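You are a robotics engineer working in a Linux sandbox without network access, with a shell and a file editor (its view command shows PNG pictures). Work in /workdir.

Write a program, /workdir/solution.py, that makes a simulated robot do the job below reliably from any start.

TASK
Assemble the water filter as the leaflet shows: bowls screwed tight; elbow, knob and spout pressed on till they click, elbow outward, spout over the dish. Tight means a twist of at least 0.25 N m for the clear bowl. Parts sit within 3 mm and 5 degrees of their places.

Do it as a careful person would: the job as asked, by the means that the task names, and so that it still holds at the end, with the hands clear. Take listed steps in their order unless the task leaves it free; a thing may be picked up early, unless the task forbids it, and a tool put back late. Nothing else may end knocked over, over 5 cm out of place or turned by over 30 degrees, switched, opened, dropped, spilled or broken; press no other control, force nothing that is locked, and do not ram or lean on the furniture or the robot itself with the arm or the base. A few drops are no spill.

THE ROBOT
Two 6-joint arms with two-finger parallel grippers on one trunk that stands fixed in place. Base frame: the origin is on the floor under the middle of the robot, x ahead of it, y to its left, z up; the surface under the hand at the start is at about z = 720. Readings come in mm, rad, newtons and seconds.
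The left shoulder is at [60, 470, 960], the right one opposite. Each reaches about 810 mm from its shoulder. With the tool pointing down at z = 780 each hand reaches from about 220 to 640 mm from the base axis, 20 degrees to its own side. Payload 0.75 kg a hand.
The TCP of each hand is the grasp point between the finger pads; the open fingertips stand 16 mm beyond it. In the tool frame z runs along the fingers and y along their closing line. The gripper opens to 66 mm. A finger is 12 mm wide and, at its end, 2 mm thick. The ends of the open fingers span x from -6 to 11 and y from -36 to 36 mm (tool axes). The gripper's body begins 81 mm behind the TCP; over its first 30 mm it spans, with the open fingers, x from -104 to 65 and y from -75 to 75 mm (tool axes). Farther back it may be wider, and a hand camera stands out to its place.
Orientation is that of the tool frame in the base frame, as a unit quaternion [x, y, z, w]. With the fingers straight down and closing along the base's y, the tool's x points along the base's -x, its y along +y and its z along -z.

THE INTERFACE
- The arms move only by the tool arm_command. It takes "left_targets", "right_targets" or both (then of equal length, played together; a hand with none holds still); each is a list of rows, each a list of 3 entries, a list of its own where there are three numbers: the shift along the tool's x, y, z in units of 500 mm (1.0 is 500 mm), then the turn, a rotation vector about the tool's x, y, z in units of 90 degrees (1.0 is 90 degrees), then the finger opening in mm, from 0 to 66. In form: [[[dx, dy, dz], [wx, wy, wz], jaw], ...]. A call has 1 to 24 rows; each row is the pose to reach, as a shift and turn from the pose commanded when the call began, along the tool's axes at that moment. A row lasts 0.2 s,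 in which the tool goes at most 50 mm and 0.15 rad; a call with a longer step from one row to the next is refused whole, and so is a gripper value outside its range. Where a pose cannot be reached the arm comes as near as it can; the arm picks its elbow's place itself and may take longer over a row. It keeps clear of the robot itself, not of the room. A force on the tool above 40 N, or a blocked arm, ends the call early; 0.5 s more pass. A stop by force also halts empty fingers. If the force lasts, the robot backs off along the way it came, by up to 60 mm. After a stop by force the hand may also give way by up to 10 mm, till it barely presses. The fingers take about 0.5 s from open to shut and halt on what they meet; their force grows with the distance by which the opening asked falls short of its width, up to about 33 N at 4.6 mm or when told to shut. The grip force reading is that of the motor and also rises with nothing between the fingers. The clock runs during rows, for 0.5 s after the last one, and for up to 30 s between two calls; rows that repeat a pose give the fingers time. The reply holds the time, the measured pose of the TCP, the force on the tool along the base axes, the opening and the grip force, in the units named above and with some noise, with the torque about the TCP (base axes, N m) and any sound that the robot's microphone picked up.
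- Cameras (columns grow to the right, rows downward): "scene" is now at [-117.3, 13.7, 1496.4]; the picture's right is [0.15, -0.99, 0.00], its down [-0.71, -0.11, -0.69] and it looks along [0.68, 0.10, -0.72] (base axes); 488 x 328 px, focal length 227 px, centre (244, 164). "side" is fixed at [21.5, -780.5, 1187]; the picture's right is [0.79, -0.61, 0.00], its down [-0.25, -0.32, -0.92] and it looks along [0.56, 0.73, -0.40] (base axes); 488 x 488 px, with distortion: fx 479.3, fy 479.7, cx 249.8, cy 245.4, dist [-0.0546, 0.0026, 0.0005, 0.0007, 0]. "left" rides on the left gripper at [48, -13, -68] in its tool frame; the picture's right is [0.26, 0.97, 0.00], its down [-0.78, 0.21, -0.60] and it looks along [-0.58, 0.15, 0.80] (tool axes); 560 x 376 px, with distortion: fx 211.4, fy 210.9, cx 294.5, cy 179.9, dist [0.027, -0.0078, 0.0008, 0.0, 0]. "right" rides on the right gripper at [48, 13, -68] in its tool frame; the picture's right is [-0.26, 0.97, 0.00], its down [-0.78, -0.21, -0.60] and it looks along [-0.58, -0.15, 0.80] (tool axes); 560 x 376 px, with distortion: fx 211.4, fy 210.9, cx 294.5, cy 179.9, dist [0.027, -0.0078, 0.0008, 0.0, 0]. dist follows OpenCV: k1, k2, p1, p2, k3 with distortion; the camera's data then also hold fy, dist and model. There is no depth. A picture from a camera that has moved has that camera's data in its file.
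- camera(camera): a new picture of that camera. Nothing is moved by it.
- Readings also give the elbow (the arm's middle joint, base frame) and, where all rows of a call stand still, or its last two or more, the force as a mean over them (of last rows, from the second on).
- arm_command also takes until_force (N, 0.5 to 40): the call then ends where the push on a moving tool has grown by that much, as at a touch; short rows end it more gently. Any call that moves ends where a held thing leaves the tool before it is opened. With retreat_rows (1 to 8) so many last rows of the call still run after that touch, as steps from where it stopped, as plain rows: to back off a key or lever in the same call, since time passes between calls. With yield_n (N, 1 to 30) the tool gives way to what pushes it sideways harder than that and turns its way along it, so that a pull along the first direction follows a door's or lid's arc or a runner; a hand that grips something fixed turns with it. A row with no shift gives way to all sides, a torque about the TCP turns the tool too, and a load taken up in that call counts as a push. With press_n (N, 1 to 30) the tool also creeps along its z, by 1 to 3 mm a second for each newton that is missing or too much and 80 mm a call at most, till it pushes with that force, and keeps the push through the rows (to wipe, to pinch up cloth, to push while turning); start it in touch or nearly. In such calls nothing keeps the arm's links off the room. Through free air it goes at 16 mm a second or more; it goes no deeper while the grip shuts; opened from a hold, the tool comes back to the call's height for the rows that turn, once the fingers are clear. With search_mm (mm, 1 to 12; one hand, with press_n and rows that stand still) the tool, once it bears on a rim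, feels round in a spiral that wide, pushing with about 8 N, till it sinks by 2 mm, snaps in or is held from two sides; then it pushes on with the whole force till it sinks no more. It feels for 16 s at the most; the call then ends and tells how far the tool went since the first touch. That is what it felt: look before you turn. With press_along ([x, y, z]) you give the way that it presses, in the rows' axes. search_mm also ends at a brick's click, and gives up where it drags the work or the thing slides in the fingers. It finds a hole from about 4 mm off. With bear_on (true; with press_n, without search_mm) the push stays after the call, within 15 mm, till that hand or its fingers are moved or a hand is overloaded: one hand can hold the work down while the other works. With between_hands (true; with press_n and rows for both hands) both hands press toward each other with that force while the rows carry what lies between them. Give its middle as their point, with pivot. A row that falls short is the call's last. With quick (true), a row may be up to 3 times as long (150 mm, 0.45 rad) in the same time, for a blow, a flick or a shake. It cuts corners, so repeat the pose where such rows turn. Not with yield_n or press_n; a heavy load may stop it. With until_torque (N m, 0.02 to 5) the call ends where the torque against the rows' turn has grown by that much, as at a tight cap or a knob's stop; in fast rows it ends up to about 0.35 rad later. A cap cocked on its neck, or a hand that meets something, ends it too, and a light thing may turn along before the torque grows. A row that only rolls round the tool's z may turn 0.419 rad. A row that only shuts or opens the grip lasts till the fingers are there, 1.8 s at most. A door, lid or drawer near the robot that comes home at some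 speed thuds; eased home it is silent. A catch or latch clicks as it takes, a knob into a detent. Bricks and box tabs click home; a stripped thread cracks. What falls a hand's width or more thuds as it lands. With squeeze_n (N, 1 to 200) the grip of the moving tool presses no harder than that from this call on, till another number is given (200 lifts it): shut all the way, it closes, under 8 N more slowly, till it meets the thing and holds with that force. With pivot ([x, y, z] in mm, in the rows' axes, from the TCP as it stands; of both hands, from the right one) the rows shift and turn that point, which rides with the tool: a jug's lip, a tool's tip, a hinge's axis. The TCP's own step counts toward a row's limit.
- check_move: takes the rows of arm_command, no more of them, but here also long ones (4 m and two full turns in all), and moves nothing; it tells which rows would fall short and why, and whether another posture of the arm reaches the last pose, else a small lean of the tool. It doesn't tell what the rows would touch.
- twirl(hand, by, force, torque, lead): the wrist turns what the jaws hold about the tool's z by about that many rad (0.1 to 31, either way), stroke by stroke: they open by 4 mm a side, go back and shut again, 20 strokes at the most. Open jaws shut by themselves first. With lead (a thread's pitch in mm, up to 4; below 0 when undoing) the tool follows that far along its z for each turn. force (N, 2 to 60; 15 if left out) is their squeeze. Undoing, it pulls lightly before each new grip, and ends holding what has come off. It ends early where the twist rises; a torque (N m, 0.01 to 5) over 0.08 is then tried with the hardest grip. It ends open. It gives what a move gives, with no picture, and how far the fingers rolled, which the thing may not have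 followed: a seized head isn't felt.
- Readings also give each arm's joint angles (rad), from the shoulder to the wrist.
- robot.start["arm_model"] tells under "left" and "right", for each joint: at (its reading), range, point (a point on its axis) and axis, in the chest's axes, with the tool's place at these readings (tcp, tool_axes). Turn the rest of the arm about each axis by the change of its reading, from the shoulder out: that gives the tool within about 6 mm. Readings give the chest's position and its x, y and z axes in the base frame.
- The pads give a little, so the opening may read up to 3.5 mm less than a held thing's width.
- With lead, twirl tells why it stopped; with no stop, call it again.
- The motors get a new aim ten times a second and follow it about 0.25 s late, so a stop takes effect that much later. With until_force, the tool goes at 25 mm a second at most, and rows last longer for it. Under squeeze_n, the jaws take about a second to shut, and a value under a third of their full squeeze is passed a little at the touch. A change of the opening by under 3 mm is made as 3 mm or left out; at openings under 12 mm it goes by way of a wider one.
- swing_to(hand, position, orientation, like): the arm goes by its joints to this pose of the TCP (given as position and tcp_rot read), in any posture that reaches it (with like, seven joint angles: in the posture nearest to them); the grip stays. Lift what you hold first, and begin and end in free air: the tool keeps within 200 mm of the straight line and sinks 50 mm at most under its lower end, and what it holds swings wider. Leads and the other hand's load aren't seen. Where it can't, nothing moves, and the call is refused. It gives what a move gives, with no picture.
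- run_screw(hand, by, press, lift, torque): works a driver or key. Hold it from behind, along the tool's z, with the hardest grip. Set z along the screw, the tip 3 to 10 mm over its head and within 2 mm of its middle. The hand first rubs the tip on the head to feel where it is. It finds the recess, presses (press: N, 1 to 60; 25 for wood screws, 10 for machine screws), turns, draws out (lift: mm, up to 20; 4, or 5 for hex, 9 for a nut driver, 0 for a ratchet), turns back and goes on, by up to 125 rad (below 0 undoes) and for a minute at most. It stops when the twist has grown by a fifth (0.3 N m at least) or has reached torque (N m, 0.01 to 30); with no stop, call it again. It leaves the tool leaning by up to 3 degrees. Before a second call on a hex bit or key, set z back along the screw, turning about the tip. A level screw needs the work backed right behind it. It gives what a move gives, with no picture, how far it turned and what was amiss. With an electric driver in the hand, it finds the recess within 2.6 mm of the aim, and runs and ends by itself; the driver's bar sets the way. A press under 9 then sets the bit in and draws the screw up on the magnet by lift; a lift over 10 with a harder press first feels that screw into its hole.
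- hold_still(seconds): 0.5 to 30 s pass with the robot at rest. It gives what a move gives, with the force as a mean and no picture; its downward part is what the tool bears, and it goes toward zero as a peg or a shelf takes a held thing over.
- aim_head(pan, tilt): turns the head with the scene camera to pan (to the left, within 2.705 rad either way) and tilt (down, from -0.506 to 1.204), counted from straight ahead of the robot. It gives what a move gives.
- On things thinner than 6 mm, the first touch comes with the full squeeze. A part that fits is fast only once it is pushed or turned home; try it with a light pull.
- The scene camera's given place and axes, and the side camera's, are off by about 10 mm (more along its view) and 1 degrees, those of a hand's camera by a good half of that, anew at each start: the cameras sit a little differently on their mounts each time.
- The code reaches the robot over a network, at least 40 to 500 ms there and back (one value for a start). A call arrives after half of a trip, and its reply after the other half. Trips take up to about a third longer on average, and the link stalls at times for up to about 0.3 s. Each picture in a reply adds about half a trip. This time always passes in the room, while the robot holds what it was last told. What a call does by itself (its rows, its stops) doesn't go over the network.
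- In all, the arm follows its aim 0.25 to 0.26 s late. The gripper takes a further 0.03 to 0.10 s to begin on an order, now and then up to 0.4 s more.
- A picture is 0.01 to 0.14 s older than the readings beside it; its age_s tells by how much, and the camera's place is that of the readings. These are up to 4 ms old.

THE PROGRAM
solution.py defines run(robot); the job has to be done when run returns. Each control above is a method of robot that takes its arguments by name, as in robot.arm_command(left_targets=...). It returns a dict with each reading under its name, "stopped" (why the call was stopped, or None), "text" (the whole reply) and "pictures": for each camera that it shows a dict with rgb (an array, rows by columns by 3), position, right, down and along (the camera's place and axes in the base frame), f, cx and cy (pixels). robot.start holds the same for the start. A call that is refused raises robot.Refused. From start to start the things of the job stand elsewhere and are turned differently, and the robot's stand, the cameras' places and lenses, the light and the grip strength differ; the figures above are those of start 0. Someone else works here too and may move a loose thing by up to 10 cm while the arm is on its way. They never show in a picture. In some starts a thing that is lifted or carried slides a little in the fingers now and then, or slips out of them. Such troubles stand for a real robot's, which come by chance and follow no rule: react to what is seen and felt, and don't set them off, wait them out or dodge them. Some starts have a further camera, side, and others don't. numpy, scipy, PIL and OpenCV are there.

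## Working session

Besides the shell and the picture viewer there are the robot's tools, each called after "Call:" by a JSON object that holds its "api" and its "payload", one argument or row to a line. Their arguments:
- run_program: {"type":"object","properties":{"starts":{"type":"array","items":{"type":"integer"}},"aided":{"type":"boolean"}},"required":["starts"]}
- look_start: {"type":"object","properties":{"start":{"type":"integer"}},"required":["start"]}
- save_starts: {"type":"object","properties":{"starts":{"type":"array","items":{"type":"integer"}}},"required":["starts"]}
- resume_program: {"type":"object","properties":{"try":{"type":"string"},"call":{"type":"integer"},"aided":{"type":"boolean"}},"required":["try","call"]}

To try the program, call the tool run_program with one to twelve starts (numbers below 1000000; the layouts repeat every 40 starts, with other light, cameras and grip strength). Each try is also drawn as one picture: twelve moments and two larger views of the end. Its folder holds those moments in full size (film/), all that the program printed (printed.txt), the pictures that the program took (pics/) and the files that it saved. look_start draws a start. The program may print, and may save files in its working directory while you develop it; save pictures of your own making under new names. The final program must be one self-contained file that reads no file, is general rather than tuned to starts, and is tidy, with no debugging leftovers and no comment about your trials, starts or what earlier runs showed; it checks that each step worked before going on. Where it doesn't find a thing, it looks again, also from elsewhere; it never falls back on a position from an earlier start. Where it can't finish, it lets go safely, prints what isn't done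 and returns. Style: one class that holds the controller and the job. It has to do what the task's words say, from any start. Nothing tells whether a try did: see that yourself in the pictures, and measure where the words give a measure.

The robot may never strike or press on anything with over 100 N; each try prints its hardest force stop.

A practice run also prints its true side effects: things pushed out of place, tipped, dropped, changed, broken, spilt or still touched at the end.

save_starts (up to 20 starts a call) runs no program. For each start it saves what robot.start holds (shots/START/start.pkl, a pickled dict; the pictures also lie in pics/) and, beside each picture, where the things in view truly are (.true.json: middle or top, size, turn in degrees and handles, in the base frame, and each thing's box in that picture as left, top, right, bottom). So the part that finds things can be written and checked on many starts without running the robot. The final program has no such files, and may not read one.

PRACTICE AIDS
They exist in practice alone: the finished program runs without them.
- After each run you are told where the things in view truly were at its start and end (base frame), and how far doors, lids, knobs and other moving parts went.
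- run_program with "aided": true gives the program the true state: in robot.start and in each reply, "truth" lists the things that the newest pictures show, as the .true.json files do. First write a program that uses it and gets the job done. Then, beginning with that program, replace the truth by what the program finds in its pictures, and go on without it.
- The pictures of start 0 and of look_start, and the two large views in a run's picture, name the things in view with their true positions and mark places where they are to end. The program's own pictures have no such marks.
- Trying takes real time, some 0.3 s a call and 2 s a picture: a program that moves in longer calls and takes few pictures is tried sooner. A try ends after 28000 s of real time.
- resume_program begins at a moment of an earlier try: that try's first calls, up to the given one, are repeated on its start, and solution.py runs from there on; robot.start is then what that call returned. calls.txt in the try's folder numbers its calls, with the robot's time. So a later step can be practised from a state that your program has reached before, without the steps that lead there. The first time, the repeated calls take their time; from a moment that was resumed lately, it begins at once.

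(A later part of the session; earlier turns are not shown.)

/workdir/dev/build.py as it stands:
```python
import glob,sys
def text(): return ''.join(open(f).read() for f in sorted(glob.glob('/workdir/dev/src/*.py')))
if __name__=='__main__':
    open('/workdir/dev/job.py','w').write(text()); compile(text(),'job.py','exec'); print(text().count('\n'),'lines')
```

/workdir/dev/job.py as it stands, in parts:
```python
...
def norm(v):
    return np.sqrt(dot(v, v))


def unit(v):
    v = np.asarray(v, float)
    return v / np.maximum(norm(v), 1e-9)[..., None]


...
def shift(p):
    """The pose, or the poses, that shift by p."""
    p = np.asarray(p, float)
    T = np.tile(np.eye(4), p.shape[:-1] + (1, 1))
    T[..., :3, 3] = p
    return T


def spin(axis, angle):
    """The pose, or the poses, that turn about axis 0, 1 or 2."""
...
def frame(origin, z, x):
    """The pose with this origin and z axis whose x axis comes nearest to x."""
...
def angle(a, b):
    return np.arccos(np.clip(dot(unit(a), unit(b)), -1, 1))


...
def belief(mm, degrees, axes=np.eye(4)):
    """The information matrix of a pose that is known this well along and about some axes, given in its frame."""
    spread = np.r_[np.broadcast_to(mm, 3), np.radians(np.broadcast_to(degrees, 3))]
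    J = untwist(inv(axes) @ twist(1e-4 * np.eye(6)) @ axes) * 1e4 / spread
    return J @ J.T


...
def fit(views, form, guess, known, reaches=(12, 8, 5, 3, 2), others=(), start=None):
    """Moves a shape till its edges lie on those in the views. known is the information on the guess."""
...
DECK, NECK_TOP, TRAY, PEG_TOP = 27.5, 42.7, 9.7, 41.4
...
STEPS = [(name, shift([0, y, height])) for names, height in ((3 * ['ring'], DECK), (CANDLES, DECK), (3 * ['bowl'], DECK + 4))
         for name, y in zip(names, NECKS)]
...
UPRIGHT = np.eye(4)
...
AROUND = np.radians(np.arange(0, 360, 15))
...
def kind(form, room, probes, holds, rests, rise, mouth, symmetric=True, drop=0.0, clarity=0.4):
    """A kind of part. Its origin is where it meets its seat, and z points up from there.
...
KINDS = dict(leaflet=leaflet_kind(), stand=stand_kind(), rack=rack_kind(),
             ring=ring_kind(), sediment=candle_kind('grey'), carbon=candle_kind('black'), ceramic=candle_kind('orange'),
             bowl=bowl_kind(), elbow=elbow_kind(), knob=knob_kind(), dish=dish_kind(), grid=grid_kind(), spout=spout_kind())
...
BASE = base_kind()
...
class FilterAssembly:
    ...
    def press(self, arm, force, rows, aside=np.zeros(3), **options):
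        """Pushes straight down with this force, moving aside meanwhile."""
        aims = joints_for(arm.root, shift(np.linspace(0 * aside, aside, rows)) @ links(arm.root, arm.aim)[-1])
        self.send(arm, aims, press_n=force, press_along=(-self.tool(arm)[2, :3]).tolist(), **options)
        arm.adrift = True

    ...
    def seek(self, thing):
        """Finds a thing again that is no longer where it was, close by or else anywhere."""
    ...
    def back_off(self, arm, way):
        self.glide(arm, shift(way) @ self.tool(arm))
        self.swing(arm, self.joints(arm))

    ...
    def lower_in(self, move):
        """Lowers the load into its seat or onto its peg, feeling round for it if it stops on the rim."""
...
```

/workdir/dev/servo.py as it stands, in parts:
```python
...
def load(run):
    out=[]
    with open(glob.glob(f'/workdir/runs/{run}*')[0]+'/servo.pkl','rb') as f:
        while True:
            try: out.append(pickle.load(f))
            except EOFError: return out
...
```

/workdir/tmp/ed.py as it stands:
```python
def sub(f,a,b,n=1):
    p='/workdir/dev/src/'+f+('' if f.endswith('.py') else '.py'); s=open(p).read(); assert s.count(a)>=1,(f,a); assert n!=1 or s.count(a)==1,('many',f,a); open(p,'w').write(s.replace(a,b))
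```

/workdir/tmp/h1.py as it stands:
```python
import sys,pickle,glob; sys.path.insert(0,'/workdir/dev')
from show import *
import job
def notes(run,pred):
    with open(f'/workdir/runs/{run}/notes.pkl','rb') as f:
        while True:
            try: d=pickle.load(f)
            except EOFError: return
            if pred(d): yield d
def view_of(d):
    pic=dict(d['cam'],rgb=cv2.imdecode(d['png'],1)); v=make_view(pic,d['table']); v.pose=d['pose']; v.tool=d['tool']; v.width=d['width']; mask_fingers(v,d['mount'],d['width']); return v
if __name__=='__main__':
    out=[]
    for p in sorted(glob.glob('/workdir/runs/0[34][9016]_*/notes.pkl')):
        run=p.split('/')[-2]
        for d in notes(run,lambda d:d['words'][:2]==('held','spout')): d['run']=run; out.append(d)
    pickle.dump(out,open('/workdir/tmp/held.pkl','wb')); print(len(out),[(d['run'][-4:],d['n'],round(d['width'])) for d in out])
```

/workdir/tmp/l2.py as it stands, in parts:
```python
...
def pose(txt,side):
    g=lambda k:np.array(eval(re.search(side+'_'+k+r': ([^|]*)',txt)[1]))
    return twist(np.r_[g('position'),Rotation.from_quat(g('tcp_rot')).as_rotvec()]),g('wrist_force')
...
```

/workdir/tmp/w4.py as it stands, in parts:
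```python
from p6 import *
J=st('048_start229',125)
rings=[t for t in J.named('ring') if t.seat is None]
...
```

```bash
cd /workdir/tmp && cat > e12d.py <<'E'
from ed import sub
sub('a_geo',"""Out of reach, the elbow comes out straight.""","""Out of reach, the elbow comes out nearly straight.""")
sub('a_geo',"(2 * upper * lower), -1, 1))","(2 * upper * lower), -1, 0.963))")
sub('g_handle',"""        \"\"\"Wipes the high side of a cocked ring off the neck's rim with the shut fingertips.\"\"\"
        out = unit(-pose[:3, 2] * [1, 1, 0])
        spot = frame(ring.pose[:3, 3] + 25.5 * out + (NECK_TOP - DECK + 8) * Z, Z, out)
""","""        \"\"\"Wipes the high side of a cocked ring off the neck's rim with the shut fingertips.

        If the ring has slid away, its low side is pushed up to the neck instead.
        \"\"\"
        out = unit(-pose[:3, 2] * [1, 1, 0])
        low = (pose[:3, 3] - ring.pose[:3, 3] - 25 * out) * [1, 1, 0]
        start, way = 25.5 * out + (NECK_TOP - DECK + 8) * Z, 6 * out
        if norm(low) > 30.5:
            start, way = low + 6 * unit(low) + 9 * Z, 26 * unit(low) - low
        spot = frame(ring.pose[:3, 3] + start, Z, way)
""")
sub('g_handle',"self.press(arm, 3, 8, aside=6 * out)","self.press(arm, 3, 8, aside=way)")
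sub('g_handle',"self.back_off(arm, LIFT * Z + 4 * out)","self.back_off(arm, LIFT * Z + 4 * unit(start * [1, 1, 0]))")
sub('g_handle',"""            cocked = spin(2, AROUND[::2]) @ shift([26.5, 0, 2]) @ spin(1, 0.3) @ shift([-27, 0, -2])
            starts, known = [UPRIGHT, *cocked], belief(1, 1.5)
""","""            starts, known = [UPRIGHT, *COCKED], belief(1, 1.5)
""")
sub('c_models',"""STAND_OFF, LIFT =""","""COCKED = [spin(2, turn) @ shift([foot, 0, 2]) @ spin(1, tilt) @ shift([-27, 0, -2])  # How a ring may lean on its neck.
          for foot, tilt in ((26.5, 0.3), (31.5, 0.44), (38, 0.44), (45, 0.42)) for turn in AROUND]
STAND_OFF, LIFT =""")
sub('g_handle',"""                self.lower_in(move)
                thing.fast =""","""                self.lower_in(move)
                arm.load.origin = None
                thing.fast =""")
sub('g_handle',"""            seat = self.base @ move.seat
            thing.seat, thing.pose = move.seat, seat if thing.kind.symmetric else frame(seat[:3, 3], Z, thing.pose[:3, 0])
        thing.in_doubt = False
""","""            self.assume_seated(thing, move.seat)
        thing.in_doubt = False

    def assume_seated(self, thing, seat):
        place = self.base @ seat
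        thing.seat, thing.pose = seat, place if thing.kind.symmetric else frame(place[:3, 3], Z, thing.pose[:3, 0])

    def free_seats(self, name):
        return [seat for part, seat in STEPS if part == name and not any(thing.seat is seat for thing in self.things)]
""")
sub('f_plan',"""        taken = [seat] + [thing.seat for thing in self.things]
        free = [neck for part, neck in STEPS if part == name == 'ring' and not any(neck is other for other in taken)]
""","""        free = [neck for neck in self.free_seats('ring') if neck is not seat]
""")
sub('g_handle',"""        \"\"\"Frees the hands after a mishap, and finds the base and all that is in doubt.\"\"\"""","""        \"\"\"Frees the hands after a mishap, and finds the base and all that is in doubt. What was lost over its seat may lie in it.\"\"\"""")
sub('g_handle',"""            if thing.in_doubt and thing.seat is None:
                self.seek(thing)
""","""            if thing.in_doubt and thing.seat is None:
                below = [seat for seat in self.free_seats(thing.name) if mishaps and thing.pose is not None
                         and norm((self.base @ seat - thing.pose)[:2, 3]) < 22]
                if below:
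                    self.assume_seated(thing, below[0])
                else:
                    self.seek(thing)
""")
E
python3 e12d.py && python3 ../dev/build.py && cat > w5.py <<'E'
from h1 import *
import time
for run,ns in (('048_start229',(153,160)),):
    for d in notes(run,lambda d:d['words'][:2]==('inspect','ring')):
        v=view_of(d); t=time.time()
        seat=min((d['base']@s for n,s in STEPS[:3]),key=lambda s:norm((s-d['fit'])[:3,3]))
        R=[fit([v],KINDS['ring'].form,seat@s,belief(1,1.5),(6,4,3,2),[(BASE.form,d['base'])]) for s in [UPRIGHT,*COCKED]]
        r=max(R,key=lambda r:r.merit); out=unit(-r.pose[:3,2]*[1,1,0]); low=(r.pose[:3,3]-seat[:3,3]-25*out)*[1,1,0]
        print(d['n'],round(r.share,2),r.count,r.pose[:3,3].round(1),np.degrees(angle(r.pose[:3,2],Z)).round(),norm(low).round(1),[(t['centre'],t['tilt']) for t in d['truth'] if 'ring' in t['name'] and norm(np.subtract(t['centre'],seat[:3,3]))<40],round(time.time()-t,1))
E
python3 w5.py
cat > w6.py <<'E'
from h1 import *
from multiprocessing import Pool
def one(run):
    o=[]
    for d in notes(run,lambda d:d['words'][:2]==('inspect','ring')):
        v=view_of(d)
        seat=min((d['base']@s for n,s in STEPS[:3]),key=lambda s:norm((s-d['fit'])[:3,3]))
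        R=[fit([v],KINDS['ring'].form,seat@s,belief(1,1.5),(6,4,3,2),[(BASE.form,d['base'])]) for s in [UPRIGHT,*COCKED]]
        r=max(R,key=lambda r:r.merit); out=unit(-r.pose[:3,2]*[1,1,0]); low=(r.pose[:3,3]-seat[:3,3]-25*out)*[1,1,0]
        o.append(f"{d['n']} {r.share:.2f} {r.count} t{np.degrees(angle(r.pose[:3,2],Z)):.0f} low{norm(low):.0f} {[t['tilt'] for t in d['truth'] if 'ring' in t['name'] and norm(np.subtract(t['centre'],seat[:3,3]))<40]}")
    return run+' '+' | '.join(o)
with Pool(2) as p:
    for o in p.imap(one,[p.split('/')[-2] for p in sorted(glob.glob('/workdir/runs/04[168]_*/notes.pkl'))]): print(o)
E
python3 w6.py
```

```text
1993 lines
125 1.0 26 [467.8  92.9 747.1] 0.0 25.5 [([475.0, 86.0, 750.0], 0)] 0.3
153 0.84 76 [464.8  -3.1 759. ] 25.0 34.4 [([470.0, -11.0, 761.0], 25)] 0.5
160 0.76 65 [465.   -1.5 759.5] 25.0 32.9 [([470.0, -11.0, 761.0], 25)] 0.5
234 0.66 53 [464.6 -11.9 758.2] 25.0 40.8 [([473.0, -4.0, 768.0], 7), ([470.0, -20.0, 761.0], 23)] 0.5
243 0.72 46 [469.8   1.5 757.3] 18.0 22.6 [([473.0, -4.0, 768.0], 7), ([470.0, -20.0, 761.0], 23)] 0.5
253 0.9 37 [467.3   6.4 760.4] 25.0 28.0 [([474.0, 0.0, 765.0], 33), ([470.0, -19.0, 761.0], 23)] 0.3
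260 0.58 33 [468.6   3.8 755.5] 17.0 25.4 [([474.0, 0.0, 765.0], 33), ([470.0, -19.0, 761.0], 23)] 0.5
041_start1008 176 1.00 36 t0 low26 [0] | 206 1.00 14 t0 low24 [0] | 214 0.70 31 t0 low26 [0]
041_start1009 147 1.00 27 t0 low25 [0] | 171 1.00 15 t0 low25 [0] | 180 0.93 28 t0 low26 [0] | 210 1.00 27 t0 low25 [0]
041_start202 143 0.80 39 t18 low27 [21] | 150 0.83 45 t18 low27 [21] | 159 0.55 18 t17 low27 [0] | 166 0.76 29 t0 low26 [0] | 194 0.85 29 t0 low26 [0] | 216 0.83 34 t18 low26 [21] | 223 0.84 49 t17 low26 [21] | 233 0.00 0 t0 low0 [14] | 240 0.97 57 t17 low25 [14] | 252 0.77 10 t17 low26 [0] | 259 0.62 28 t0 low26 [0]
046_start214 123 1.00 27 t0 low25 [0] | 149 1.00 31 t0 low24 [0] | 180 0.97 36 t0 low26 [0]
048_start221 124 1.00 16 t0 low25 [0] | 152 1.00 21 t0 low25 [0] | 180 1.00 26 t0 low25 [0]
048_start227 140 1.00 29 t0 low25 [0] | 169 0.80 32 t0 low26 [0] | 195 0.92 35 t0 low25 [0]
048_start228 122 0.67 30 t17 low25 [18] | 131 1.00 57 t17 low25 [18] | 143 0.55 6 t17 low25 [0] | 150 0.81 29 t0 low25 [0] | 174 1.00 33 t0 low26 [0] | 202 0.74 29 t0 low26 [0]
048_start229 125 1.00 26 t0 low25 [0] | 153 0.84 76 t25 low34 [25] | 160 0.76 65 t25 low33 [25] | 234 0.66 53 t25 low41 [7, 23] | 243 0.72 46 t18 low23 [7, 23] | 253 0.90 37 t25 low28 [33, 23] | 260 0.58 33 t17 low25 [33, 23]
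048_start230 123 1.00 37 t0 low26 [0] | 148 1.00 15 t0 low25 [0] | 173 1.00 30 t0 low26 [0]
048_start231 144 0.97 31 t17 low25 [0] | 151 0.70 32 t0 low26 [0] | 178 1.00 28 t0 low25 [0] | 205 0.78 28 t0 low25 [0]
048_start232 121 0.98 40 t17 low27 [21] | 150 1.00 30 t0 low25 [0] | 178 1.00 6 t0 low25 [0] | 185 0.74 29 t0 low25 [0]
048_start233 123 1.00 27 t0 low25 [0] | 148 0.72 28 t0 low26 [0] | 172 0.83 29 t0 low25 [0]
048_start234 118 0.64 21 t17 low24 [11] | 127 1.00 58 t17 low25 [11] | 138 0.38 6 t17 low25 [0] | 145 0.83 29 t0 low25 [0] | 173 0.73 27 t0 low25 [0] | 201 0.75 30 t0 low26 [0]
048_start238 117 1.00 34 t0 low26 [0] | 143 1.00 26 t0 low26 [0] | 168 1.00 26 t0 low25 [0]
```

```bash
cd /workdir && cat solution.py | tail -40 && wc -l dev/src/* && ls runs | tail -15
```

```text
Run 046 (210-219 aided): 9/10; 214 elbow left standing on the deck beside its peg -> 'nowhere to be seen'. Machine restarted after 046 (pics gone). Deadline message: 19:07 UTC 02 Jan
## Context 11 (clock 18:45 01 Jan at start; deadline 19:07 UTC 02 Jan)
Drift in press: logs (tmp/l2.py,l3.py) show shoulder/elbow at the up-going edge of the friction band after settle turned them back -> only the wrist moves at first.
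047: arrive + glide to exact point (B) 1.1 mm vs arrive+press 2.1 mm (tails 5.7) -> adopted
import sys; sys.path.insert(0,'/workdir/dev')
from harness import *
@guarded
def run(robot):
    J=resume(robot,'048_start229',125); J.robot.n=181
    for a in J.arms: a.aim=J.joints(a); a.adrift=True; J.swing(a,a.aim)
    t=min([t for t in J.named('ring') if t.seat is None],key=lambda t:-t.pose[1,3]); t.pose=twist(np.array([464.7,-3.7,758.0,0.49,0.25,-1.93]))
    whole(J,1,3)
   162 dev/src/a_geo.py
   328 dev/src/b_vis.py
   238 dev/src/c_models.py
   333 dev/src/d_robot.py
    99 dev/src/e_find.py
   321 dev/src/f_plan.py
   512 dev/src/g_handle.py
  1993 total
048_start232
048_start233
048_start234
048_start238
049_start210
049_start230
049_start233
049_start241
049_start242
049_start244
049_start246
049_start247
049_start249
049_start258
050_start229
```

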